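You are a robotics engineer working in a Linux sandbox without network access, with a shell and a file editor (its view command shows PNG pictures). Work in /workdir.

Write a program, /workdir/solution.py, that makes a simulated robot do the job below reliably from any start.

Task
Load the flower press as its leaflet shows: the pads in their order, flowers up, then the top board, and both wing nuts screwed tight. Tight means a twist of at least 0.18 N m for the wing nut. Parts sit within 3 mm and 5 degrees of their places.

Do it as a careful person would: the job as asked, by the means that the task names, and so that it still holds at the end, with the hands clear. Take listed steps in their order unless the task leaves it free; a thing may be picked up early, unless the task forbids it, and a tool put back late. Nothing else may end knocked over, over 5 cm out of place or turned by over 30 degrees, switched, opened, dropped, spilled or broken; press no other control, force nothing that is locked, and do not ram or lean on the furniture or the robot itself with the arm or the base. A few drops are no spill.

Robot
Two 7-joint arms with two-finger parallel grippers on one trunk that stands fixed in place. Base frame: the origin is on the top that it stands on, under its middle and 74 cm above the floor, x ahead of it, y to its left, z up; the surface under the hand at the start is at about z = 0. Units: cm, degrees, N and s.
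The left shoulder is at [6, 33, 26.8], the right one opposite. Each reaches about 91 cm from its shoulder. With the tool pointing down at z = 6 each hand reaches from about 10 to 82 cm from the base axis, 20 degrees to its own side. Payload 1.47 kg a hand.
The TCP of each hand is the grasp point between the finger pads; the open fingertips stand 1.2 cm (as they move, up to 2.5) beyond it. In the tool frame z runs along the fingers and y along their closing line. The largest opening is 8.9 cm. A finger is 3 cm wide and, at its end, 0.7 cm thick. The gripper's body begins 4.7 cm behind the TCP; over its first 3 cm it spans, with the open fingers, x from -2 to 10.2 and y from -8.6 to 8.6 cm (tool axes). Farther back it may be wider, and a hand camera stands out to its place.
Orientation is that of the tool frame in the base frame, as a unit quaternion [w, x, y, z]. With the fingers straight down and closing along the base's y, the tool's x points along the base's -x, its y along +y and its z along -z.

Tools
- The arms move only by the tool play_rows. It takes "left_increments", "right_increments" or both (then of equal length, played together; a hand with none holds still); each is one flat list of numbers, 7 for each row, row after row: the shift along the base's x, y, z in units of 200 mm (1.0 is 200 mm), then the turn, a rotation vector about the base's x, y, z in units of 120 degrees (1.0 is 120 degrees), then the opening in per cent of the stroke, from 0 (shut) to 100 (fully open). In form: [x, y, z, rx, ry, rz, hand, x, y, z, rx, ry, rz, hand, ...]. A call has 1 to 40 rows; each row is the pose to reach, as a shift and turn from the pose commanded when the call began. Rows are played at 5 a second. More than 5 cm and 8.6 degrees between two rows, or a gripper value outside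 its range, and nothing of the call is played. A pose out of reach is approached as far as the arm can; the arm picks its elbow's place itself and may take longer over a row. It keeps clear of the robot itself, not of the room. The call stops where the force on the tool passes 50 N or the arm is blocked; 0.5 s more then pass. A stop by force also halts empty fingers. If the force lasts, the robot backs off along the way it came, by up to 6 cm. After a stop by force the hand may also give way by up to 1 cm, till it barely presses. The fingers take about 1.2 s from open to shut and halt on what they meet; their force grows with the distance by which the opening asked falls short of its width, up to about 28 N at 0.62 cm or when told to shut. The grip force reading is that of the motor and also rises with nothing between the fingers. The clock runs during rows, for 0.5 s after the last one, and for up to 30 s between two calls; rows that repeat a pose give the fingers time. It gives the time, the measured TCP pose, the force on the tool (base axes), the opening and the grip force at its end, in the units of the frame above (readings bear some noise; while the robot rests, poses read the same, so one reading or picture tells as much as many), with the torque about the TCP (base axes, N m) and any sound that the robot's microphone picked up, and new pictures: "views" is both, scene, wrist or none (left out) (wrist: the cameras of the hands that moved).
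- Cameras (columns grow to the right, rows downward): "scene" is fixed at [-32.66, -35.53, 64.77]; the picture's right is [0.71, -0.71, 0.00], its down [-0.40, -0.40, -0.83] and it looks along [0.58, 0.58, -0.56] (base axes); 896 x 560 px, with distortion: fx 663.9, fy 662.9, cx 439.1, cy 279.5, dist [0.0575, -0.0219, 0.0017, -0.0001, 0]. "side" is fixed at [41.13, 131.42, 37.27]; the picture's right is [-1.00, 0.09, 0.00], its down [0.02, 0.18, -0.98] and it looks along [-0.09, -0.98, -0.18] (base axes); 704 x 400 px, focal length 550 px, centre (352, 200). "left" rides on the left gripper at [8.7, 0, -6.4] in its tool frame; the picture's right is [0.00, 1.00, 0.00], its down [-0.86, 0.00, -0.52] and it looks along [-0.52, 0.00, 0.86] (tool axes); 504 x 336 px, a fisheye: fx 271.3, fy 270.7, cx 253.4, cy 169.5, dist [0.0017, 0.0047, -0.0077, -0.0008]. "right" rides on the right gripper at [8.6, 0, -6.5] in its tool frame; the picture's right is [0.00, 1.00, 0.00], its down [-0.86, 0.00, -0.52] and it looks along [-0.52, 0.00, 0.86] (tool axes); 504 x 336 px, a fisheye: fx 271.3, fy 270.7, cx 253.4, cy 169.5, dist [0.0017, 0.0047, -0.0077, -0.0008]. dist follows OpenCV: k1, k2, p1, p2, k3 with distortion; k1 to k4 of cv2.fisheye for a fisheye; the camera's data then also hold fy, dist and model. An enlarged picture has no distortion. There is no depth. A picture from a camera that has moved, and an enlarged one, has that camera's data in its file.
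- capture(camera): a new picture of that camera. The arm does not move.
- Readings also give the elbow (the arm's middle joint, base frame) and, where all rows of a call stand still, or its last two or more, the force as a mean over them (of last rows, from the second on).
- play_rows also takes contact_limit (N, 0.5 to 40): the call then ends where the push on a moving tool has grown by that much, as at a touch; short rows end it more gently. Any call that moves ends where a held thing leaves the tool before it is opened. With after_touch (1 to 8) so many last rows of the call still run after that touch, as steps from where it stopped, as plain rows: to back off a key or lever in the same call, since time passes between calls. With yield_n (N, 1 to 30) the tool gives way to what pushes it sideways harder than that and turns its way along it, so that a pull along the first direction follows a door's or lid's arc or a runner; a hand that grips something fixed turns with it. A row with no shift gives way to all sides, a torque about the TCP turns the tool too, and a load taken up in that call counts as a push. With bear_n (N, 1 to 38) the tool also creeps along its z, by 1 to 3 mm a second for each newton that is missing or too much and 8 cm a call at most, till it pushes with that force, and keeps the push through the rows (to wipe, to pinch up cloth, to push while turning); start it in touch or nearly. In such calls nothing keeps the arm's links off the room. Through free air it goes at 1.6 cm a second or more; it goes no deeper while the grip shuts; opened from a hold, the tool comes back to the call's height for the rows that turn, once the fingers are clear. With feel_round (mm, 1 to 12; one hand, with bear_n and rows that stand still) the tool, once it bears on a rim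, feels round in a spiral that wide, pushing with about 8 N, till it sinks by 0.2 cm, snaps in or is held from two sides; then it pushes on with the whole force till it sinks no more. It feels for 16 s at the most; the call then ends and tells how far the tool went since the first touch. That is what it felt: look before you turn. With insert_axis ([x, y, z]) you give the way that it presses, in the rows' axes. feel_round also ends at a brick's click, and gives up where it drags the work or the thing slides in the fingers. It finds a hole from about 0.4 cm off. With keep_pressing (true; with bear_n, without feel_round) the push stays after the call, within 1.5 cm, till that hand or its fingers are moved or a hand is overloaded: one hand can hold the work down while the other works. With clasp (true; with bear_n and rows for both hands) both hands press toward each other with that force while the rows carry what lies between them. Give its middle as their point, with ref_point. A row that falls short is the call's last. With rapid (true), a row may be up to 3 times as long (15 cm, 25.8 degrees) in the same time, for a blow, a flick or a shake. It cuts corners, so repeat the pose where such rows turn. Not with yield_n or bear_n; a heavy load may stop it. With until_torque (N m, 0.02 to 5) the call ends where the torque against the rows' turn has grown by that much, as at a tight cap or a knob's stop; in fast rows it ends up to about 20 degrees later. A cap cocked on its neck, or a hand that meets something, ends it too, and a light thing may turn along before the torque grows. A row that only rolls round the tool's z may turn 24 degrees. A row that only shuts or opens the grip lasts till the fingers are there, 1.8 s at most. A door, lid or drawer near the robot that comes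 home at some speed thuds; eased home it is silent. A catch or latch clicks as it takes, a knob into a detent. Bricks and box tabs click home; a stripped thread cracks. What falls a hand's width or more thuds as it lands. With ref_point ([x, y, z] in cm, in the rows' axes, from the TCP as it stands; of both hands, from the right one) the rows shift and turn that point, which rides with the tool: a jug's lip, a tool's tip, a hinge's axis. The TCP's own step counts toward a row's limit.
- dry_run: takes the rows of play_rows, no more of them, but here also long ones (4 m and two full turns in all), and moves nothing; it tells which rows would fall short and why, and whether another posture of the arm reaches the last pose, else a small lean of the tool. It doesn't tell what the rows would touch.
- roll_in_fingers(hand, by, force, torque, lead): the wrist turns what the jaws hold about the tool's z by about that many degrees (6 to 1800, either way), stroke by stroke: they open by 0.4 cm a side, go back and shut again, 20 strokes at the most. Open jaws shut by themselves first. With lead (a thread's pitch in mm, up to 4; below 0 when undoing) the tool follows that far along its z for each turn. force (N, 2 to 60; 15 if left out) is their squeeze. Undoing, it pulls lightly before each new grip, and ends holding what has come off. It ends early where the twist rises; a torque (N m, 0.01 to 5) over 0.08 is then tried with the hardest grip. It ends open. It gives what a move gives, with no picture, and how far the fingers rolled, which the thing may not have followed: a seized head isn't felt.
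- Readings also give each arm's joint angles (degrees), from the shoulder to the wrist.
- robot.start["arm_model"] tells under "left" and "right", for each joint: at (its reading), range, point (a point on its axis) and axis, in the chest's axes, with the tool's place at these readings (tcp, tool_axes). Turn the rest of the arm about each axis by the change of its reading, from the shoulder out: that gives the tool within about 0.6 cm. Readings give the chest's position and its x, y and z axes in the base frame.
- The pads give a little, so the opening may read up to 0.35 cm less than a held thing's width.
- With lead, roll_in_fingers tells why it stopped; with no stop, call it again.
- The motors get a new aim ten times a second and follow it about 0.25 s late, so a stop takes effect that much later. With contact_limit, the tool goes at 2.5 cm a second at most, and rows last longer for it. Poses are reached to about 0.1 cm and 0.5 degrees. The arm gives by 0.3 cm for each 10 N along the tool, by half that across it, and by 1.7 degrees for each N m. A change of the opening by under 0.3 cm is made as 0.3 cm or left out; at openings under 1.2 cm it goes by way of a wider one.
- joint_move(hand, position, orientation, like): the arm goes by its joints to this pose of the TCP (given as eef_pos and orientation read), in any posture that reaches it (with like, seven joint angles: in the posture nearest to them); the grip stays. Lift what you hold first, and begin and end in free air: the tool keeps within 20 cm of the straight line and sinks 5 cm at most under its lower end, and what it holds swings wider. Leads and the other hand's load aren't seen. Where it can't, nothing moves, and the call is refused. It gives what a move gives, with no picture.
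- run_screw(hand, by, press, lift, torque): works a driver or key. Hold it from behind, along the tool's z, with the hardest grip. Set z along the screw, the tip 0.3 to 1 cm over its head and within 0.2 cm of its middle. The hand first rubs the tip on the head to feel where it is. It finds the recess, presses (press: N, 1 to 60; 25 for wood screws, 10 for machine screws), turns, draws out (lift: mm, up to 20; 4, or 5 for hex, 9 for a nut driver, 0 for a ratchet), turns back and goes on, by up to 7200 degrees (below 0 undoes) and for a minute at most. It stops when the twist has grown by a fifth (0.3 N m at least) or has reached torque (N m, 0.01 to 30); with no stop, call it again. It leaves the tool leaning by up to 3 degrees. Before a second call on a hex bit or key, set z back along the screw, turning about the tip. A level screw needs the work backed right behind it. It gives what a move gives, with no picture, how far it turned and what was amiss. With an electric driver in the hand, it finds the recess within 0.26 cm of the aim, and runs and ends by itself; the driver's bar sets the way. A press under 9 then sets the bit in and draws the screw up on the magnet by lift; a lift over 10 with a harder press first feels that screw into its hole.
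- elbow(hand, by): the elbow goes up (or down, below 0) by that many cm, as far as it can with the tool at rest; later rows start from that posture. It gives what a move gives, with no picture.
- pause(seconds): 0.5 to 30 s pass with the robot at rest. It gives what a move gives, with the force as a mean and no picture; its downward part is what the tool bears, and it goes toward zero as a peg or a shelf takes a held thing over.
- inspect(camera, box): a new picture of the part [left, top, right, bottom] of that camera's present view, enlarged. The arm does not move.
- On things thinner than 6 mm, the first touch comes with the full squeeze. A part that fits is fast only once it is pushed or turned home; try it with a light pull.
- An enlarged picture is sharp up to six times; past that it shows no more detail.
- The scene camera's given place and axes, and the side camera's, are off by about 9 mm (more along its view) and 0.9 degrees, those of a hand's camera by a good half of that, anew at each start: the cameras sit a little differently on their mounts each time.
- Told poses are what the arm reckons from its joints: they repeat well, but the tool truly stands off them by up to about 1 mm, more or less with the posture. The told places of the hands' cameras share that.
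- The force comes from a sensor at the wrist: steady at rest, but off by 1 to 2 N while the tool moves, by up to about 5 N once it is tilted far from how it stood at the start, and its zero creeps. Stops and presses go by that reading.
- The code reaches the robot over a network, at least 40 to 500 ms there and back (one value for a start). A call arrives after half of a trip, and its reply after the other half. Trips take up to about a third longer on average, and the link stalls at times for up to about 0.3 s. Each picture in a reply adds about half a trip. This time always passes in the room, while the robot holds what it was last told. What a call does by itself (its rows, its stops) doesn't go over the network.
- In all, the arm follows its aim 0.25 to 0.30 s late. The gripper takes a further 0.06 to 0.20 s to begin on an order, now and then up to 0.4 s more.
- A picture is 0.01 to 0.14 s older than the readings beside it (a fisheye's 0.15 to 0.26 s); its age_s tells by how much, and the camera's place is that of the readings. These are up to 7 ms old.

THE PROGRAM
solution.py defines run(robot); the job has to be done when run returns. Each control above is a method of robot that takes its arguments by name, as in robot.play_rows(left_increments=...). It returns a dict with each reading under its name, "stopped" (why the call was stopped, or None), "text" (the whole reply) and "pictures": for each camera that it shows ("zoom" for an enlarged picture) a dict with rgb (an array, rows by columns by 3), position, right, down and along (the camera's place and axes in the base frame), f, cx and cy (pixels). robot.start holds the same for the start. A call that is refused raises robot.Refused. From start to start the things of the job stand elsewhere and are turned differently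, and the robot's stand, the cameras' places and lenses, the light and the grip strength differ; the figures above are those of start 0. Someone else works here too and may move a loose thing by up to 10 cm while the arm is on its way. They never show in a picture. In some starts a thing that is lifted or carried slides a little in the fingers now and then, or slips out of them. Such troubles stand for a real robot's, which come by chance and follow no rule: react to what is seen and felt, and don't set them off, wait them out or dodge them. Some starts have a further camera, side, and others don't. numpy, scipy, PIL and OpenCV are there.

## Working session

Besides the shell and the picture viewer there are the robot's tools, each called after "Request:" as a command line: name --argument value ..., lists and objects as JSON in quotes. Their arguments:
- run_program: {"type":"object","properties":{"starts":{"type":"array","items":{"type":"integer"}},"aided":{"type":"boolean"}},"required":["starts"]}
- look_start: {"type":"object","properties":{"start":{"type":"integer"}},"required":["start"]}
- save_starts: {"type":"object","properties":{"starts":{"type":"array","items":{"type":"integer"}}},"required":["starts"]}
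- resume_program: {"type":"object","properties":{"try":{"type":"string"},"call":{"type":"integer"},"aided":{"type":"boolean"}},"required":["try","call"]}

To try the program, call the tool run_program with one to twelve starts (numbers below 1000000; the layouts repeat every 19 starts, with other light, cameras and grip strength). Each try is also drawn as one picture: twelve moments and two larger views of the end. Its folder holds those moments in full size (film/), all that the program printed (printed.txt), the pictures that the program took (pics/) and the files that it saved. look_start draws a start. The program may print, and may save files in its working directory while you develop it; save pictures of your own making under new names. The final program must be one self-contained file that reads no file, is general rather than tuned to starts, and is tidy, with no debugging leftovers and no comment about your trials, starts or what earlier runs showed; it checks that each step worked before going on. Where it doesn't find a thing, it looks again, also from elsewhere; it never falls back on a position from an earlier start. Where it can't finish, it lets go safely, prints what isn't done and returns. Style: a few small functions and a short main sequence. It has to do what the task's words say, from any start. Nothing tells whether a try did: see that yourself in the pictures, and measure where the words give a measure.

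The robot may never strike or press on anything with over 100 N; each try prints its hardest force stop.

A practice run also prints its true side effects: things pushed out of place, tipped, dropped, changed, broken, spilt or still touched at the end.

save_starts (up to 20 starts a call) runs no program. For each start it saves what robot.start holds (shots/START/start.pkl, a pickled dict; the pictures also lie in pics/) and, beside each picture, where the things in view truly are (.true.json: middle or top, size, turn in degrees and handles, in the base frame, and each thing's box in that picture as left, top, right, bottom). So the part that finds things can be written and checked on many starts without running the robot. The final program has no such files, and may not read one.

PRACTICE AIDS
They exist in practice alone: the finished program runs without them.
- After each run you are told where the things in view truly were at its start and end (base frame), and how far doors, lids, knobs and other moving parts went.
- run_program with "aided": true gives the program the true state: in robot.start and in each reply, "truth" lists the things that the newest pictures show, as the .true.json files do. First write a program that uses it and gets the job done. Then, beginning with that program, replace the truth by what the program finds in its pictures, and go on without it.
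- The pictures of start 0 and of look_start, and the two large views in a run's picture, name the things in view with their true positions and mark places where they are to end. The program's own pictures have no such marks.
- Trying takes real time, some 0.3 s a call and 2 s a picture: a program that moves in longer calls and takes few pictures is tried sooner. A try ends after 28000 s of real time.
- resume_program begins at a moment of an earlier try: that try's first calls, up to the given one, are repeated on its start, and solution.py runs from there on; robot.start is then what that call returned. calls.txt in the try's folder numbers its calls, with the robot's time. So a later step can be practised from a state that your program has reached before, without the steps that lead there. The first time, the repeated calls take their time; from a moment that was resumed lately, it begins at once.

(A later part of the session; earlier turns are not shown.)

```bash
cd /workdir && cat dev/p3_find.py
```

```text
# ---------------------------------------------------------------- finding the parts

CELL = 0.2
FLOOR = grid(np.arange(2, 52, CELL), np.arange(-36, 62, CELL), [0])[:, :, 0]
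FACE = Shape(1.0).marking(rectangle(LENGTH, WIDTH), 0)
FACE.marking(rectangle(LENGTH, WIDTH)[[1, 2]], 0).marking(rectangle(LENGTH, WIDTH)[[3, 0]], 0)
SLABS = {name: stack_shape([name]) for name in KINDS}
NUT = nut_shape()
BOLT = Shape(0.15).prism(circle(0.4), -1.6, -0.25, rims=False).marking(circle(0.3), 0)


def lookup(chart, points):
    """The values of a chart over FLOOR under the points."""
    cells = np.round((points[..., :2] - FLOOR[0, 0, :2]) / CELL).astype(int)
    return chart[np.clip(cells[..., 0], 0, chart.shape[0] - 1), np.clip(cells[..., 1], 0, chart.shape[1] - 1)]


def widen(chart, by):
    size = 2 * round(by / CELL) + 1
    return cv2.dilate(np.float32(chart), cv2.getStructuringElement(cv2.MORPH_ELLIPSE, (size, size)))


def height_chart(parts):
    heights, sky = np.zeros(FLOOR.shape[:2]), np.array([0, 0, 1e5])
    for part in parts:
        near = norm(FLOOR[..., :2] - part.pose[:2, 3], axis=2) < LENGTH * 0.7
        heights[near] = np.maximum(heights[near], sky[2] * (1 - part.entry(sky, FLOOR[near])))
    return heights


def find_ground(views):
    """The level of the table and of the green craft board, as a chart over FLOOR."""
    floor = FLOOR + [0, 0, MAT_HEIGHT]
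    layers = [np.where(view.shows(floor)[..., None], view.colours(floor), np.nan) for view in views]
    red, green, blue = np.moveaxis(np.ma.median(np.ma.masked_invalid(layers), 0).filled(0), -1, 0)
    mask = np.uint8((green > 1.18 * red) & (green > blue) & (blue > 0.55 * green))
    _, labels, stats, _ = cv2.connectedComponentsWithStats(cv2.morphologyEx(mask, cv2.MORPH_OPEN, np.ones((3, 3))))
    cells = np.argwhere((labels > 0) & (stats[labels, cv2.CC_STAT_AREA] > 12 / CELL ** 2))
    need(len(cells), "the craft board is not in sight")
    corners = cv2.boxPoints(cv2.minAreaRect(np.int32(cells[:, ::-1])))
    return cv2.fillConvexPoly(np.zeros_like(mask), np.int32(corners * 16), 1, shift=4) * MAT_HEIGHT


def lay_flat(part, ground, tolerance):
    """Holds the part to the ground in later fits, if that is level under it and it lies about so."""
    under = lookup(ground, part.points)
    level = shift(*part.pose[:2, 3], under[0]) @ turn(z=heading(part.pose[:, 0]))
    if np.ptp(under) == 0 and abs(carry(level, part.shape.edges[:, 0]) - part.points).max() < tolerance:
        part.pose, part.spread = level, FLAT


def identify(views, face, others=()):
    """Tells by its colours which slab has its upper face at this pose: (misfit, name, pose)."""
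    spots = (grid([-8.4, -6.7, 6.7, 8.4], [-2, -1.3, 1.3, 2]), grid([-5.5, -3, -1, 1], [-2.1, 2.1]),
             circle(0.75, 3.4), circle(0.75, -3.4))
    colours = []
    for spot in spots:
        points = carry(face, np.c_[spot.reshape(-1, 2), np.full(spot.size // 2, 0.05)])
        seen = np.concatenate([view.colours(points)[view.shows(points, others)] for view in views])
        colours.append(np.median(seen, 0) if len(seen) else [0, 0, 0])
    options = []
    for (name, kind), way in product(KINDS.items(), (1, -1)):
        expected = np.array([kind.body, kind.face, *[kind.petal, kind.face][::way]])
        misfit = np.log((np.array(colours) + 50) / (expected + 50)).std()
        options.append((misfit, name, face @ turn(z=90 - 90 * way) @ shift(z=-kind.thickness)))
    return min(options, key=itemgetter(0))


def find_faces(view, level=1.6):
    """Poses of what looks like a slab's upper face, about flat and near this level."""
    centre = pose(view.onto(carry(view.tool, [7, 0, 0]), level))
    faces = []
    for score, T in search(view, FACE, [centre @ turn(z=a) for a in range(0, 180, 3)], 28, CELL, 300):
        if score > 0.76 and all(apart(T, other) > 4 for other in faces):
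            faces.append(T)
    return faces


def appraise(views, face, spread=LOOSE):
    """Names and fits the slab with this upper face: (merit, part)."""
    for reach in (0.8, 0.5):
        misfit, name, T = identify(views, face)
        part = Part(name, SLABS[name], T, spread)
        share = fit([part], views, reach)
        face = part.pose @ shift(z=KINDS[name].thickness)
    return share - 2 * misfit, part


def refit(part, views, others=()):
    """Fits a slab or stack, if need be from several poses near its own; returns the share of its edges found."""
    start, best = part.pose, (-1, None)
    ray = (part.middle - views[0].eye) / norm(part.middle - views[0].eye)
    for depth, roll in product((0, -0.6, 0.6), (0, -6, 6)) if part.spread is LOOSE else [(0, 0)]:
        part.pose = pose(depth * ray) @ start @ turn(x=roll)
        fit([part], views, 0.8, others)
        best = max(best, (fit([part], views, 0.3, others), part.pose), key=itemgetter(0))
        if best[0] > 0.72:
            break
    share, part.pose = best
    return share


def settle(part, views, ground, others=()):
    """Fits a slab or stack, flat on the ground where it lies so; returns the share of its edges found."""
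    part.spread = LOOSE
    refit(part, views, others)
    lay_flat(part, ground, 0.35)
    return fit([part], views, 0.3, others)


def calibrate(views, mount, ground):
    """Finds the camera's offset from the slabs that the views show, and from the levels that they lie on."""
    parts, matches = {}, []
    for merit, part, view in ranked((*appraise([v], face, LYING), v) for v in views for face in find_faces(v)):
        first = parts.get(part.name, part)
        if merit > 0.35 and apart(first.pose, part.pose) < 2.5:
            parts[part.name], m = first, match(view, part, 0.2)
            way = np.sign(first.pose[:3, 0] @ part.pose[:3, 0])
            matches.append(m._replace(part=first, points=m.points * [way, way, 1]))
    need(len(parts) > 2, "too few parts are in sight")
    for tolerance in (1, 0.3, 0.1):
        solve(matches, {part: part.pose for part in parts.values()}, tolerance, mount)
    for part in parts.values():
        lay_flat(part, ground, 2)
    for tolerance in (1, 0.3):
        solve(matches, {part: part.pose for part in parts.values()}, tolerance, mount)
    return fit(list(parts.values()), views, 0.3, mount=mount)


def find_slabs(views, levels):
    """The best candidate for each kind of slab, by name."""
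    faces, slabs = [], {}
    for view, level in product(views, levels):
        faces += [T for T in find_faces(view, level) if all(apart(T, other) > 1 for other in faces)]
    for merit, part in ranked(appraise(views, face) for face in faces):
        if merit > 0.2 and part.name not in slabs and refit(part, views, list(slabs.values())) > 0.5:
            slabs[part.name] = part
    return slabs


def find_nut_spots(views, parts, levels):
    """Places above the levels where the views agree on a small brass thing, the clearest first."""
    points = FLOOR + (np.nan_to_num(levels) + 0.7)[..., None] * [0, 0, 1]
    shown = np.array([view.shows(points, parts) for view in views]) & np.isfinite(levels)
    red, green, blue = np.moveaxis([view.colours(points) for view in views], -1, 0)
    brass = shown & (blue < 0.36 * np.maximum(red, green) - 3) & (green > 0.5 * red)
    near, far = (cv2.GaussianBlur(brass.sum(0) / (shown.sum(0) + 0.5), (0, 0), r / CELL) for r in (0.7, 2.5))
    votes = np.float32(near - 1.5 * far)
    peaks = (votes == widen(votes, 1.5)) & (votes > 0.05)
    return points[peaks][np.argsort(-votes[peaks])]


def find_nut(view, spot, others=()):
    """The nut near this spot, however it lies, or None."""
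    upright = [turn(z=a) for a in range(0, 180, 12)]
    tipped = [turn(z=a) @ turn(y=b) @ turn(z=c) for a, b, c in
              product(range(0, 360, 20), range(20, 160, 20), range(0, 180, 22))]
    best = (0.55, None)
    for turns, keep in ((upright, 3), (tipped, 8)):
        for _, T in search(view, NUT, [pose(spot) @ T @ shift(z=-1) for T in turns], 1.6, 0.07, keep):
            nut = Part("wing nut", NUT, T)
            fit([nut], [view], 0.45, others)
            best = max(best, (fit([nut], [view], 0.15, others), nut), key=itemgetter(0))
        if best[0] > 0.75:
            break
    return best[1]
```

```bash
cd /workdir && cat dev/p4_arm.py
```

```text
# ---------------------------------------------------------------- the arms

OPEN, HIGH, TOUCH = 8.88, 14, 6
ROW_UNITS = np.array([20, 20, 20, 120, 120, 120, OPEN / 100])


class Arm:
    """One arm, its gripper and its camera. The aim is the pose last commanded, the tool the pose measured."""

    def __init__(self, robot, side, resting):
        self.robot, self.side, self.resting = robot, side, np.array(resting, float)
        self.model = {key: np.array(value) for key, value in robot.start["arm_model"][side].items()}
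        self.foot = self.model["point"][0, :2]
        self.read(robot.start)
        self.aim, self.opening, self.mount = self.tool, OPEN, np.zeros(6)
        self.camera = View(robot.start["pictures"][side], self.tool, self.gap, self.mount)

    def read(self, reply):
        position, orientation, self.force, self.moment, self.gap, self.joints = (
            np.array(reply[f"{self.side}_{key}"])
            for key in ("eef_pos", "orientation", "wrist_force", "moment", "finger_gap", "joint angles"))
        self.tool = pose(position, Rotation.from_quat(np.roll(orientation, -1)).as_matrix())
        self.stopped = reply["stopped"] or ""

    def call(self, name, **arguments):
        try:
            return getattr(self.robot, name)(**arguments)
        except self.robot.Refused as refusal:
            raise Setback(f"{name} was refused: {refusal}") from None

    def forward(self, joints):
        """The tool's pose at these joint angles, and how each joint moves it."""
        T, axes, points = pose(self.robot.start["chest position"]), [], []
        for axis, point, angle in zip(self.model["axis"], self.model["point"], joints - self.model["at"]):
            axes.append(T[:3, :3] @ axis)
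            points.append(carry(T, point))
            T = T @ pose(point) @ turn(*axis * angle) @ pose(-point)
        T = T @ pose(self.model["tcp"], self.model["tool_axes"].T)
        return T, np.c_[np.radians(np.cross(axes, T[:3, 3] - points)), axes].T

    def posture(self, T):
        """Joint angles that reach the pose with the elbow up, or None."""
        sense, bearing = np.sign(self.model["axis"][0, 2]), heading(T[:2, 3] - self.foot)
        joints = np.array([sense * bearing, 0, 0, 125, 0, 55, sense * wrap(bearing - 90 - heading(T[:, 1]))])
        weights = np.array([1, 1, 1, 0.2, 0.2, 0.2])
        for _ in range(30):
            now, rates = self.forward(joints)
            error, rates = offset(now, T) * weights, rates * weights[:, None] * [1, 1, 0, 1, 1, 1, 1]
            if norm(error) < 0.05:
                joints[6] = wrap(joints[6])
                low, high = self.model["range"].T
                return joints if ((joints > low + 9) & (joints < high - 9)).all() else None
            step = np.linalg.solve(rates.T @ rates + 2e-4 * np.eye(7), rates.T @ error)
            joints = joints + step * min(1, 25 / abs(step).max())
        return None

    def travel(self, T, joints=None):
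        """Goes through free air by the joints, in pieces where the tool would swing wide or sag."""
        joints = self.posture(T) if joints is None else joints
        need(joints is not None, "a pose is out of reach")
        swung, straight = self.forward((self.joints + joints) / 2)[0], (self.tool[:3, 3] + T[:3, 3]) / 2
        halfway, stray = pose(straight, swung[:3, :3]), swung[:3, 3] - straight
        if apart(self.tool, T) > 12 and (norm(stray) > 4 or stray[2] < -0.7) and self.posture(halfway) is not None:
            self.travel(halfway)
            return self.travel(T, joints)
        if norm(offset(self.aim, T)) > 0.01:
            orientation = np.roll(Rotation.from_matrix(T[:3, :3]).as_quat(), 1)
            self.read(self.call("joint_move", hand=self.side, position=T[:3, 3].tolist(),
                                orientation=orientation.tolist(), like=joints.tolist()))
            self.aim = self.tool if self.stopped else T
            need(not self.stopped and apart(self.tool, T) < 1, f"the {self.side} arm fell short: {self.stopped}")

    def glide(self, way, count, **limits):
        """Shifts and turns the tool evenly over so many rows, or till one of the limits stops it."""
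        count = int(np.clip(np.ceil(count), 1, 40))
        rows = np.c_[np.outer(np.arange(1, count + 1) / count, way), np.full(count, self.opening)] / ROW_UNITS
        self.read(self.call("play_rows", **{f"{self.side}_increments": rows.ravel().tolist()}, **limits))
        if "row's line" in self.stopped:
            way = way * (offset(self.aim, self.tool) @ way) / (way @ way)
        elif self.stopped:
            way = offset(self.aim, self.tool)
        self.aim = pose(self.aim[:3, 3] + way[:3], turn(*way[3:])[:3, :3] @ self.aim[:3, :3])
        need(not self.stopped or "asked" in self.stopped, self.stopped)

    def move(self, T):
        way = offset(self.aim, T)
        self.glide(way, max(norm(way[:3]) / 2.5, norm(way[3:]) / 6))

    def feel(self, T, step=0.5):
        """Moves slowly toward the pose and stops at a touch."""
        way = offset(self.aim, T)
        self.glide(way, max(norm(way[:3]) / step, norm(way[3:]) / 6), contact_limit=TOUCH)

    def rise(self, z=HIGH):
        if self.aim[2, 3] < z - 0.1:
            self.move(raised(self.aim, z))

    def grip(self, opening):
        self.opening = min(opening, OPEN)
        self.glide(np.zeros(6), 1)

    def holds(self, width):
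        return abs(self.gap - width) < min(0.4, 0.6 * width)

    def rest(self):
        self.rise()
        self.travel(self.forward(self.resting)[0], self.resting)

    def look(self, point=None):
        """A picture of the hand's camera; given a point, an enlarged one of what is around it."""
        self.read(self.call("pause", seconds=0.5))
        if point is None:
            picture = self.call("capture", camera=self.side)["pictures"][self.side]
        else:
            self.camera.tool = self.tool
            centre, half = self.camera.project(point), 3.4 * self.camera.lens["f"] / norm(point - self.camera.eye)
            box = np.clip([centre - half, centre + half], 0, self.camera.image.shape[1::-1])
            picture = self.call("inspect", camera=self.side, box=box.astype(int).ravel().tolist())["pictures"]["zoom"]
        return View(picture, self.tool, self.gap, self.mount)


# ---------------------------------------------------------------- ways to take hold

Grasp = namedtuple("Grasp", "pose width opening")
BOSS, WING, WING_TIPS, CLEAR_OF_WINGS = 1.8, 0.36, 3.9, 4.8


def grasp_at(point, yaw, lean, width, depth, slack=1.4):
    """Fingers that close across the yaw and reach this deep past a point of the part."""
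    return Grasp(pose(point) @ facing(yaw, lean) @ shift(z=depth - finger_reach(width)), width, max(width, BOSS) + slack)


def hand_points(grasp):
    """Points of the hand that could meet something as it comes down and closes."""
    across, side = np.linspace(-1.5, 1.5, 5), np.array([-0.5, 0.5])
    tips = [grid(across, side * (gap + 0.7), [finger_reach(gap)]) for gap in (grasp.width, grasp.opening)]
    knuckles = grid(across, side * (grasp.opening + 4.4), [finger_reach(grasp.opening) - 2.4])
    body = grid([-2, -1, 0, 1, 2], np.linspace(-8.6, 8.6, 19), [-4.7])
    camera = grid(np.linspace(2.2, 10.2, 9), [-2.4, -1.2, 0, 1.2, 2.4], [-4.7])
    wrist = [np.c_[circle(5.3), np.full(24, z)] for z in (-13, -21, -29)]
    return np.concatenate([points.reshape(-1, 3) for points in (*tips, knuckles, body, camera, *wrist)])


SLAB_GRASPS = [grasp_at((x, 0, 0.6), yaw, lean, WIDTH, depth - abs(lean) / 50)
               for lean in (0, 20, -20) for depth in (0.48, 0.2) for x in (0, 2, -2, 4, -4) for yaw in (0, 180)]
BOLT_GRASPS = [grasp_at((x, 0, 5.5), yaw, lean, 0.8, 2.5, slack=2.5)
               for lean in (0, 15, -15, 30, -30) for x in (-HOLE, HOLE) for yaw in (90, -90)]
PRESS_GRASPS = [grasp_at((x, 0, 5.3), yaw, 0, WIDTH + 0.15, 2.1, slack=2.2) for x in (0, 2, -2) for yaw in (0, 180)]
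NUT_GRASPS = [grasp_at((0, 0, z), yaw, lean, width, depth) for lean in (0, 15, -15, 30, -30)
              for z, width, depth in ((0.6, BOSS, 0.4 - abs(lean) / 70), (1.7, WING, 0.25 - abs(lean) / 50)) for yaw in (0, 180)]
TURNING_GRASPS = [grasp_at((0, 0, z), yaw + way, lean, width, depth)
                  for z, yaw, width in ((0.6, 0, BOSS), (1.55, 90, WING_TIPS)) for depth in (0.5, 0.3)
                  for lean in range(-180, 180, 10) for way in (0, 180)]
```

```bash
cd /workdir && cat dev/p5_job.py
```

```text
# ---------------------------------------------------------------- the bench

TOUR = np.array([[26, 44, 0, 25], [24, 18, 0, 25], [24, -12, 0, 25], [28, 0, -90, 20], [27, 20, -160, 15]])
WORKPLACE = np.array([30, 4])


class Bench:
    """Keeps track of what lies where, and moves it about."""

    def __init__(self, robot):
        self.left = Arm(robot, "left", [60, 0, -110, 80, 0, 100, 0])
        self.right = Arm(robot, "right", [0, -30, 0, 85, 0, 125, 0])
        self.columns = np.array([self.left.foot, self.right.foot, (0, 0)])
        self.layers, self.press, self.slabs, self.nuts = [BASE], None, {}, []
        self.ground, self.known, self.calibrated = None, False, False
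        self.held, self.missed = None, []
        self.random, self.surveys = np.random.default_rng(0), 0

    def parts(self, without=None):
        return [part for part in (self.press, *self.slabs.values(), *self.nuts) if part not in (None, without)]

    def bolt(self, end, z=BOLT_TIP):
        return self.press.pose @ shift(end * HOLE, 0, z)

    def far_edge(self):
        return FLOOR[self.ground > 0, 0].max()

    def obstacles(self, without=None):
        return widen(np.maximum(self.ground, height_chart(self.parts(without))), 0.2)

    def allows(self, arm, T, grasp, heights):
        """Whether the hand fits at this pose, clear of the parts, the leaflet and the robot's columns."""
        points = carry(T, hand_points(grasp))
        floor = np.maximum(lookup(heights, points) - 0.05, 1.4 * (points[:, 0] - self.far_edge() - 0.5))
        columns = norm(points[:, None, :2] - self.columns, axis=2)
        return ((points[:, 2] > floor).all() and columns.min() > 8 and T[2, 2] < -0.4 and abs(T[2, 1]) < 0.55
                and arm.posture(T) is not None and arm.posture(raised(T, HIGH)) is not None)

    # ---- looking

    def look_at(self, point, zoom=False):
        """A view of the point from above, or from as near above it as the left hand gets."""
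        arm, heights = self.left, self.obstacles()
        arm.rise()
        for lean, swing in product((0, 30, 55), (0, 45, -45, 90, -90, 135, -135, 180)):
            T = pose(point) @ facing(heading(arm.aim[:, 0]) + swing, lean) @ shift(2 + lean / 12, 0, -12 - lean / 7)
            if self.allows(arm, T, SLAB_GRASPS[0], heights + 4):
                arm.travel(T)
                return arm.look(point if zoom else None)
        raise Setback("there is no place to look from")

    def survey(self):
        """Looks the whole bench over, from other places each time."""
        self.right.rest()
        self.left.rise()
        views = []
        for x, y, yaw, lean in TOUR + self.random.uniform(-1, 1, TOUR.shape) * [2, 4, 30, 5] * min(self.surveys, 1):
            if self.left.posture(shift(x, y, 26) @ facing(yaw, lean)) is not None:
                self.left.travel(shift(x, y, 26) @ facing(yaw, lean))
                views.append(self.left.look())
        self.surveys += 1
        if not self.calibrated:
            self.left.mount[:] = 0
            self.calibrated = calibrate(views, self.left.mount, find_ground(views)) > 0.6
            need(self.calibrated, "the views do not agree")
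        self.ground = find_ground(views)
        self.slabs = find_slabs(views, {1.6, stack_height(self.layers)})
        self.find_press(views)
        self.find_nuts(views)
        self.known = True

    def appraise_press(self, views, layers, T):
        """How well the views show a press with these layers near this pose: (share, part)."""
        kind, loose = KINDS[layers[-1]], [slab for slab in self.slabs.values() if slab.name not in layers]
        if kind.petal == kind.face and self.press and T[:, 0] @ self.press.pose[:, 0] < 0:
            T = T @ turn(z=180)
        press = Part("press", stack_shape(layers), T)
        share = settle(press, views, self.ground, loose)
        _, name, top = identify(views, press.pose @ shift(z=stack_height(layers)), loose)
        aligned = kind.petal == kind.face or top[:, 0] @ press.pose[:, 0] > 0
        return share * (name == layers[-1] and aligned and -0.4 < press.pose[2, 3] < 2.5), press

    def find_press(self, views):
        """Finds the press, with the next slab on it or without."""
        for layers in (list(KINDS)[:len(self.layers) + 1], self.layers):
            starts = [self.press.pose] if self.press else []
            if layers[-1] in self.slabs:
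                starts.append(self.slabs[layers[-1]].pose @ shift(z=-stack_height(layers[:-1])))
            for T in starts:
                share, press = self.appraise_press(views, layers, T)
                if share > 0.5:
                    self.layers, self.press = layers, press
                    self.slabs = {name: slab for name, slab in self.slabs.items() if name not in layers}
                    return
        raise Setback("the press is not to be seen as it should be")

    def check_press(self):
        self.find_press([self.look_at(self.press.pose[:3, 3] + [0, 0, 5])])

    def find_nuts(self, views):
        self.nuts = []
        levels = np.where((widen(height_chart(self.parts()), 0.6) > 0) | (FLOOR[..., 0] > self.far_edge() + 2), np.nan, 0.6)
        spots = list(find_nut_spots(views, self.parts(), levels)[:6])
        if self.layers == list(KINDS):
            top = height_chart([self.press])
            spots[:0] = [self.bolt(end)[:3, 3] for end in (-1, 1)]
            spots += list(find_nut_spots(views, self.parts(), np.where(top > 0, top, np.nan))[:2])
        for spot in spots:
            if len(self.nuts) < 2 and all(norm(spot - nut.middle) > 2 for nut in self.nuts):
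                with suppress(Setback):
                    nut = find_nut(self.look_at(spot, zoom=True), spot, self.parts())
                    self.nuts += [nut] if nut and all(norm(nut.middle - other.middle) > 1 for other in self.nuts) else []

    def look_again(self, part):
        """Measures the part anew from where the left hand is; it has to lie as it did."""
        before = part.points
        if part.shape is NUT:
            view = self.left.look(part.middle)
            fit([part], [view], 0.5, self.parts(part))
            share = fit([part], [view], 0.15, self.parts(part))
        else:
            share = settle(part, [self.left.look()], self.ground, self.parts(part))
        need(share > 0.45 and abs(part.points - before).max() < 1.2, f"the {part.name} is not where it was")

    # ---- moving

    def places(self, part, yaws=range(0, 360, 30)):
        """Level poses for the part, those with room about them and near the workplace first."""
        free = (height_chart(self.parts(part)) == 0) & (norm(FLOOR[..., None, :2] - self.columns, axis=3) > [22, 14, 14]).all(2)
        room = cv2.distanceTransform(np.uint8(free), cv2.DIST_L2, 5) * CELL
        patch = grid(*(np.linspace(-1, 1, 9) * (size + 1.5) for size in part.shape.edges[:, 0, :2].max(0)), [0])
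        options = []
        for x, y, yaw in product(range(24, 36, 2), range(-24, 16, 2), yaws):
            points = carry(shift(x, y) @ turn(z=yaw), patch)
            under, clearance = lookup(self.ground, points), lookup(room, points).min()
            if np.ptp(under) == 0 and clearance > 0.5:
                effort = norm(WORKPLACE - [x, y]) / 8 + abs(wrap(yaw - heading(part.pose[:, 0]))) / 300
                merit = min(clearance, 6) - effort - abs(np.sin(np.radians(yaw)))
                options.append((merit, shift(x, y, under.max()) @ turn(z=yaw)))
        return [T for _, T in ranked(options)]

    def plan(self, part, grasps, goals, arms):
        """The first arm, grasp and goal that suit both where the part lies and the goal, or None."""
        heights = self.obstacles(part)
        for arm in arms:
            usable = [grasp for grasp in grasps if self.allows(arm, part.pose @ grasp.pose, grasp, heights)
                      and all(norm(offset(part.pose @ grasp.pose, T)) > 1.5 for T in self.missed)]
            for goal, grasp in product(goals, usable):
                if self.allows(arm, shift(z=0.6) @ goal @ grasp.pose, grasp, heights):
                    return arm, grasp, goal
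        return None

    def pick(self, arm, part, grasp):
        """Takes the part and lifts it over everything else."""
        (self.right if arm is self.left else self.left).rest()
        arm.rise()
        arm.grip(grasp.opening)
        arm.travel(raised(part.pose @ grasp.pose @ shift(z=-3), max(HIGH, part.points[:, 2].max() + 6)))
        if arm is self.left:
            self.look_again(part)
        T = part.pose @ grasp.pose
        self.missed.append(T)
        for goal in (T @ shift(z=-3), T):
            arm.feel(goal)
            need(apart(arm.tool, goal) < 0.4, f"the hand met something over the {part.name}")
        arm.grip(0)
        need(arm.holds(grasp.width), f"the fingers missed the {part.name}")
        self.missed.pop()
        self.held = arm, T
        below = [other for other in self.parts(part) if not (part is self.press and self.bolt_under(other))]
        lift = max([MAT_HEIGHT, *(other.points[:, 2].max() for other in below)]) + 1.3 - part.points[:, 2].min()
        arm.move(shift(z=max(lift, 1.5)) @ T)
        need(arm.holds(grasp.width), f"the {part.name} slipped from the fingers")

    def put(self, arm, T):
        """Sets down what the arm holds, with the tool at about this pose."""
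        arm.travel(raised(shift(z=1.5) @ T, arm.aim[2, 3]))
        arm.feel(shift(z=-1) @ T)
        self.release(arm)

    def release(self, arm, by=1.8):
        self.held = None
        arm.grip(arm.gap + by)
        arm.rise(max(HIGH, arm.aim[2, 3] + 3))

    def relocate(self, part, grasps, goals):
        plan = self.plan(part, grasps, goals, (self.left, self.right))
        if plan is None:
            self.missed.clear()
        need(plan, f"no hand gets at the {part.name}")
        arm, grasp, goal = plan
        self.known = False
        self.pick(arm, part, grasp)
        if arm.aim[0, 3] < WORKPLACE[0] - 4:
            arm.move(shift(WORKPLACE[0] - arm.aim[0, 3]) @ arm.aim)
        self.put(arm, goal @ grasp.pose)
        part.pose = goal

    def set_aside(self, part, grasps):
        """Puts a part that is awkward to take in the open, as upright as the hand can turn it."""
        axis = np.cross(part.pose[:3, 2], [0, 0, 1]) + [1e-9, 0, 0]
        places = self.places(part)[:24]
        goals = []
        for left_over, place in product((0, 12, 24, 33, 90, 180), places):
            T = turn(*axis / norm(axis) * max(0, tilt(part.pose) - left_over)) @ pose(axes=part.pose[:3, :3])
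            T = turn(z=-heading(part.pose[:, 0])) @ T
            goals.append(place @ shift(z=-carry(T, part.shape.edges[:, 0])[:, 2].min()) @ T)
        self.relocate(part, sorted(grasps, key=lambda grasp: (part.pose @ grasp.pose)[2, 2].round(1)), goals)

    def bolt_under(self, nut):
        """The end of the press (-1 or 1) whose bolt the nut sits on, else 0."""
        x, y, z = (inv(self.press.pose) @ nut.pose)[:3, 3]
        return int(np.sign(x)) if norm([abs(x) - HOLE, y]) < 0.6 and 5.7 < z < 7.75 and tilt(nut.pose) < 20 else 0

    def let_go(self):
        """Puts back what is still held, opens both hands and lifts them."""
        self.known = False
        if self.held and self.held[0].gap > WING / 2:
            arm, home = self.held
            try:
                self.put(arm, home)
            except Setback:
                with suppress(Setback):
                    arm.feel(shift(z=home[2, 3] - arm.aim[2, 3]) @ arm.aim)
        for arm in (self.left, self.right):
            with suppress(Setback):
                self.release(arm, by=3)


# ---------------------------------------------------------------- the steps; each tells whether it is done

TIGHT, SEATED, NUT_DROP, TRIES = 0.3, 0.08, 0.75, 12
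PROBES = 0.14 * np.array([[0, 0], [1, 0], [-1, 0], [0, 1], [0, -1], [2, 0], [-2, 0], [1, 1], [-1, -1], [1, -1], [-1, 1]])


def set_out_base(bench):
    """Brings the base to a level place where the left hand can work over it."""
    press = bench.press
    if press.spread is FLAT and press.pose[0, 3] > 22 and norm(press.points[:, :2] - bench.left.foot, axis=1).min() > 22:
        press.pose = press.pose @ turn(z=180 * (press.pose[0, 0] < 0))
        return True
    bench.relocate(press, BOLT_GRASPS, bench.places(press)[:80])
    return False


def thread_slab(bench, slab, grip):
    """Measures the held slab beside the press and lowers it over the bolts; tells whether it went down."""
    arm, press = bench.left, bench.press
    arm.rise((press.pose @ shift(z=BOLT_TIP + 1.3) @ grip)[2, 3])
    sides = [press.pose @ shift(0, y, BOLT_TIP + 1.3) @ grip for y in (-8.5, 8.5)]
    arm.travel(min(sides, key=lambda T: apart(T, arm.tool) + 100 * (arm.posture(T) is None)))
    view = arm.look()
    slab.pose, slab.spread = arm.tool @ inv(grip), LOOSE
    need(arm.holds(WIDTH) and refit(slab, [view]) > 0.5, f"the {slab.name} is not in the fingers as it was")
    need(refit(press, [view], [slab]) > 0.45, "the press is not where it was")
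    grip[:] = inv(slab.pose) @ arm.tool
    slab.pose = press.pose @ shift(z=stack_height(bench.layers))
    arm.move(press.pose @ shift(z=BOLT_TIP + 1.3) @ grip)
    arm.feel(shift(z=-0.4) @ slab.pose @ grip, step=0.4)
    return (arm.tool @ inv(grip))[2, 3] < slab.pose[2, 3] + 0.6


def load(bench, name):
    if name not in bench.layers:
        need(name in bench.slabs, f"the {name} is not in sight")
        slab, seat = bench.slabs[name], bench.press.pose @ shift(z=stack_height(bench.layers))
        plan = bench.plan(slab, SLAB_GRASPS, [seat], [bench.left])
        if plan is None:
            bench.set_aside(slab, SLAB_GRASPS)
            return False
        arm, grasp, _ = plan
        bench.pick(arm, slab, grasp)
        grip = grasp.pose.copy()
        need(any(thread_slab(bench, slab, grip) for _ in range(3)), f"the {name} does not go over the bolts")
        bench.release(arm)
        bench.check_press()
        need(name in bench.layers, f"the {name} does not lie on the press")
    return True


def thread_nut(bench, nut, grasp, seat):
    """Measures the held nut over its bolt and lowers it, probing about where it catches on the tip."""
    arm, bolt = bench.left, Part("bolt", BOLT, shift(z=NUT_DROP) @ seat, FLAT)
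    arm.travel(shift(z=1.5) @ bolt.pose @ grasp.pose)
    view = arm.look(bolt.pose[:3, 3] + [0, 0, 1])
    nut.pose = arm.tool @ inv(grasp.pose)
    for part, others in ((nut, []), (bolt, [nut])):
        fit([part], [view], 0.5, others)
        need(fit([part], [view], 0.12, others) > 0.5, f"the {part.name} is not where it should be")
    grip, nut.pose = inv(nut.pose) @ arm.tool, shift(*bolt.pose[:2, 3] - seat[:2, 3]) @ seat
    for probe in PROBES:
        T = nut.pose @ shift(*probe) @ grip
        arm.move(shift(z=NUT_DROP + 0.4) @ T)
        arm.feel(shift(z=-0.4) @ T, step=0.2)
        if arm.tool[2, 3] < T[2, 3] + NUT_DROP / 2:
            return True
    return False


def grip_nut(bench, end, height):
    """Closes the left hand on the nut of this bolt, with the fingertips this far above the top board."""
    arm, tip = bench.left, bench.bolt(end)[:3, 3]
    arm.rise()
    arm.grip(CLEAR_OF_WINGS)
    arm.travel(pose(tip + [0, 0, 9]) @ facing(90))
    nut = find_nut(arm.look(tip), tip, [bench.press])
    need(nut and bench.bolt_under(nut) == end, "no wing nut sits on the bolt")
    level = bench.bolt(end, stack_height(KINDS))[2, 3] + height + finger_reach(BOSS)
    T = shift(*nut.pose[:2, 3], level) @ facing((heading(nut.pose[:, 0]) + 90) % 180 - 90)
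    arm.travel(shift(z=4) @ T)
    arm.feel(T)
    need(apart(arm.tool, T) < 0.4, "the hand met something over the wing nut")
    arm.grip(0)
    need(arm.holds(BOSS), "the fingers missed the wing nut")
    return T[:3, 3]


def stroke(arm, station, torque, pace, sink):
    """Turns the gripped nut on, by half a turn at most; tells whether the twist reached the torque."""
    swing = heading(arm.aim[:, 0]) + 90
    if swing < 10:
        arm.grip(CLEAR_OF_WINGS)
        arm.glide(np.r_[station - arm.aim[:3, 3], 0, 0, 180 - max(swing, 0)], 8)
        arm.grip(0)
        swing = heading(arm.aim[:, 0]) + 90
    need(arm.holds(BOSS), "the fingers lost the wing nut")
    arm.glide(np.array([0, 0, -sink * swing / 180, 0, 0, -swing]), swing / pace,
              until_torque=max(0.03, float(torque - arm.moment[2])))
    return bool(arm.stopped)


def start_nut(bench, end):
    """Puts a wing nut on this bolt and turns it till a light pull shows that the thread holds."""
    arm = bench.left
    if end not in map(bench.bolt_under, bench.nuts):
        loose = [nut for nut in bench.nuts if not bench.bolt_under(nut)]
        need(loose, "a wing nut is not in sight")
        nut = min(loose, key=lambda nut: tilt(nut.pose))
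        seats = [pose(bench.bolt(end, BOLT_TIP - NUT_DROP)[:3, 3]) @ turn(z=yaw) for yaw in (90, -90)]
        plan = bench.plan(nut, NUT_GRASPS, seats, [arm])
        if plan is None:
            bench.set_aside(nut, NUT_GRASPS + TURNING_GRASPS)
            return False
        _, grasp, seat = plan
        bench.pick(arm, nut, grasp)
        need(thread_nut(bench, nut, grasp, seat), "the wing nut does not go over the bolt")
        bench.release(arm)
    station = grip_nut(bench, end, 0.7)
    any(stroke(arm, station, SEATED, 22.5, 0.15) for _ in range(8))
    arm.move(shift(z=0.6) @ arm.aim)
    pull = -arm.force[2]
    arm.move(shift(z=-0.5) @ arm.aim)
    bench.release(arm, by=3)
    pull += arm.force[2]
    bench.check_press()
    return pull > 0.6


def bring_to_workplace(bench):
    """Brings the loaded press to where both hands get at its ends."""
    press = bench.press
    if press.spread is FLAT and norm(press.pose[:2, 3] - WORKPLACE) < 9 and abs(press.pose[1, 0]) < 0.35:
        return True
    bench.relocate(press, PRESS_GRASPS, bench.places(press, (0, 180))[:20])
    return False


def tighten(bench, end):
    """Turns this nut tight while the right hand keeps the press from turning along."""
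    if not bring_to_workplace(bench):
        return False
    left, right = bench.left, bench.right
    station = grip_nut(bench, end, 0.3)
    fence = bench.bolt(-end, 6.4) @ facing(90 + 90 * end, -15)
    right.grip(8)
    right.travel(shift(z=8) @ fence)
    right.feel(fence)
    need(apart(right.tool, fence) < 0.5, "the right hand met something over the press")
    right.grip(WIDTH + 0.5)
    resists = partial(stroke, left, station, TIGHT, 4.5, 0.06)
    tight = any(resists() and resists() for _ in range(20))
    bench.release(left, by=3)
    bench.release(right)
    right.rest()
    bench.check_press()
    return tight


def attempt(bench, step):
    """Repeats a step till it is done, and looks the bench over after each setback."""
    for _ in range(TRIES):
        try:
            if not bench.known:
                bench.survey()
            if step(bench):
                return True
        except Setback as trouble:
            print("Setback:", trouble)
            bench.let_go()
    return False


def run(robot):
    bench = Bench(robot)
    steps = [("set out the base", set_out_base),
             *((f"load the {name}", partial(load, name=name)) for name in ORDER),
             ("start the first wing nut", partial(start_nut, end=-1)),
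             ("start the second wing nut", partial(start_nut, end=1)),
             ("tighten the first wing nut", partial(tighten, end=-1)),
             ("tighten the second wing nut", partial(tighten, end=1)),
             ("check that the first wing nut is still tight", partial(tighten, end=-1))]
    while steps and attempt(bench, steps[0][1]):
        steps.pop(0)
    bench.let_go()
    print("Not done: " + ", ".join(label for label, _ in steps) if steps else "The press is loaded and tight.")
```

```bash
cd /workdir; ls runs | tail -12; ls runs/010*
```

```text
008_start6
008_start9
009_start0
009_start1
009_start13
009_start15
009_start2
009_start5
010_start19
010_start24
010_start26
010_start34
runs/010_start19:
calls.txt
film
film.png
log.pkl
pics
printed.txt
solution.py

runs/010_start24:
calls.txt
film
film.png
log.pkl
pics
printed.txt
solution.py

runs/010_start26:
calls.txt
film
film.png
log.pkl
pics
printed.txt
solution.py

runs/010_start34:
calls.txt
film
film.png
log.pkl
pics
printed.txt
solution.py
```

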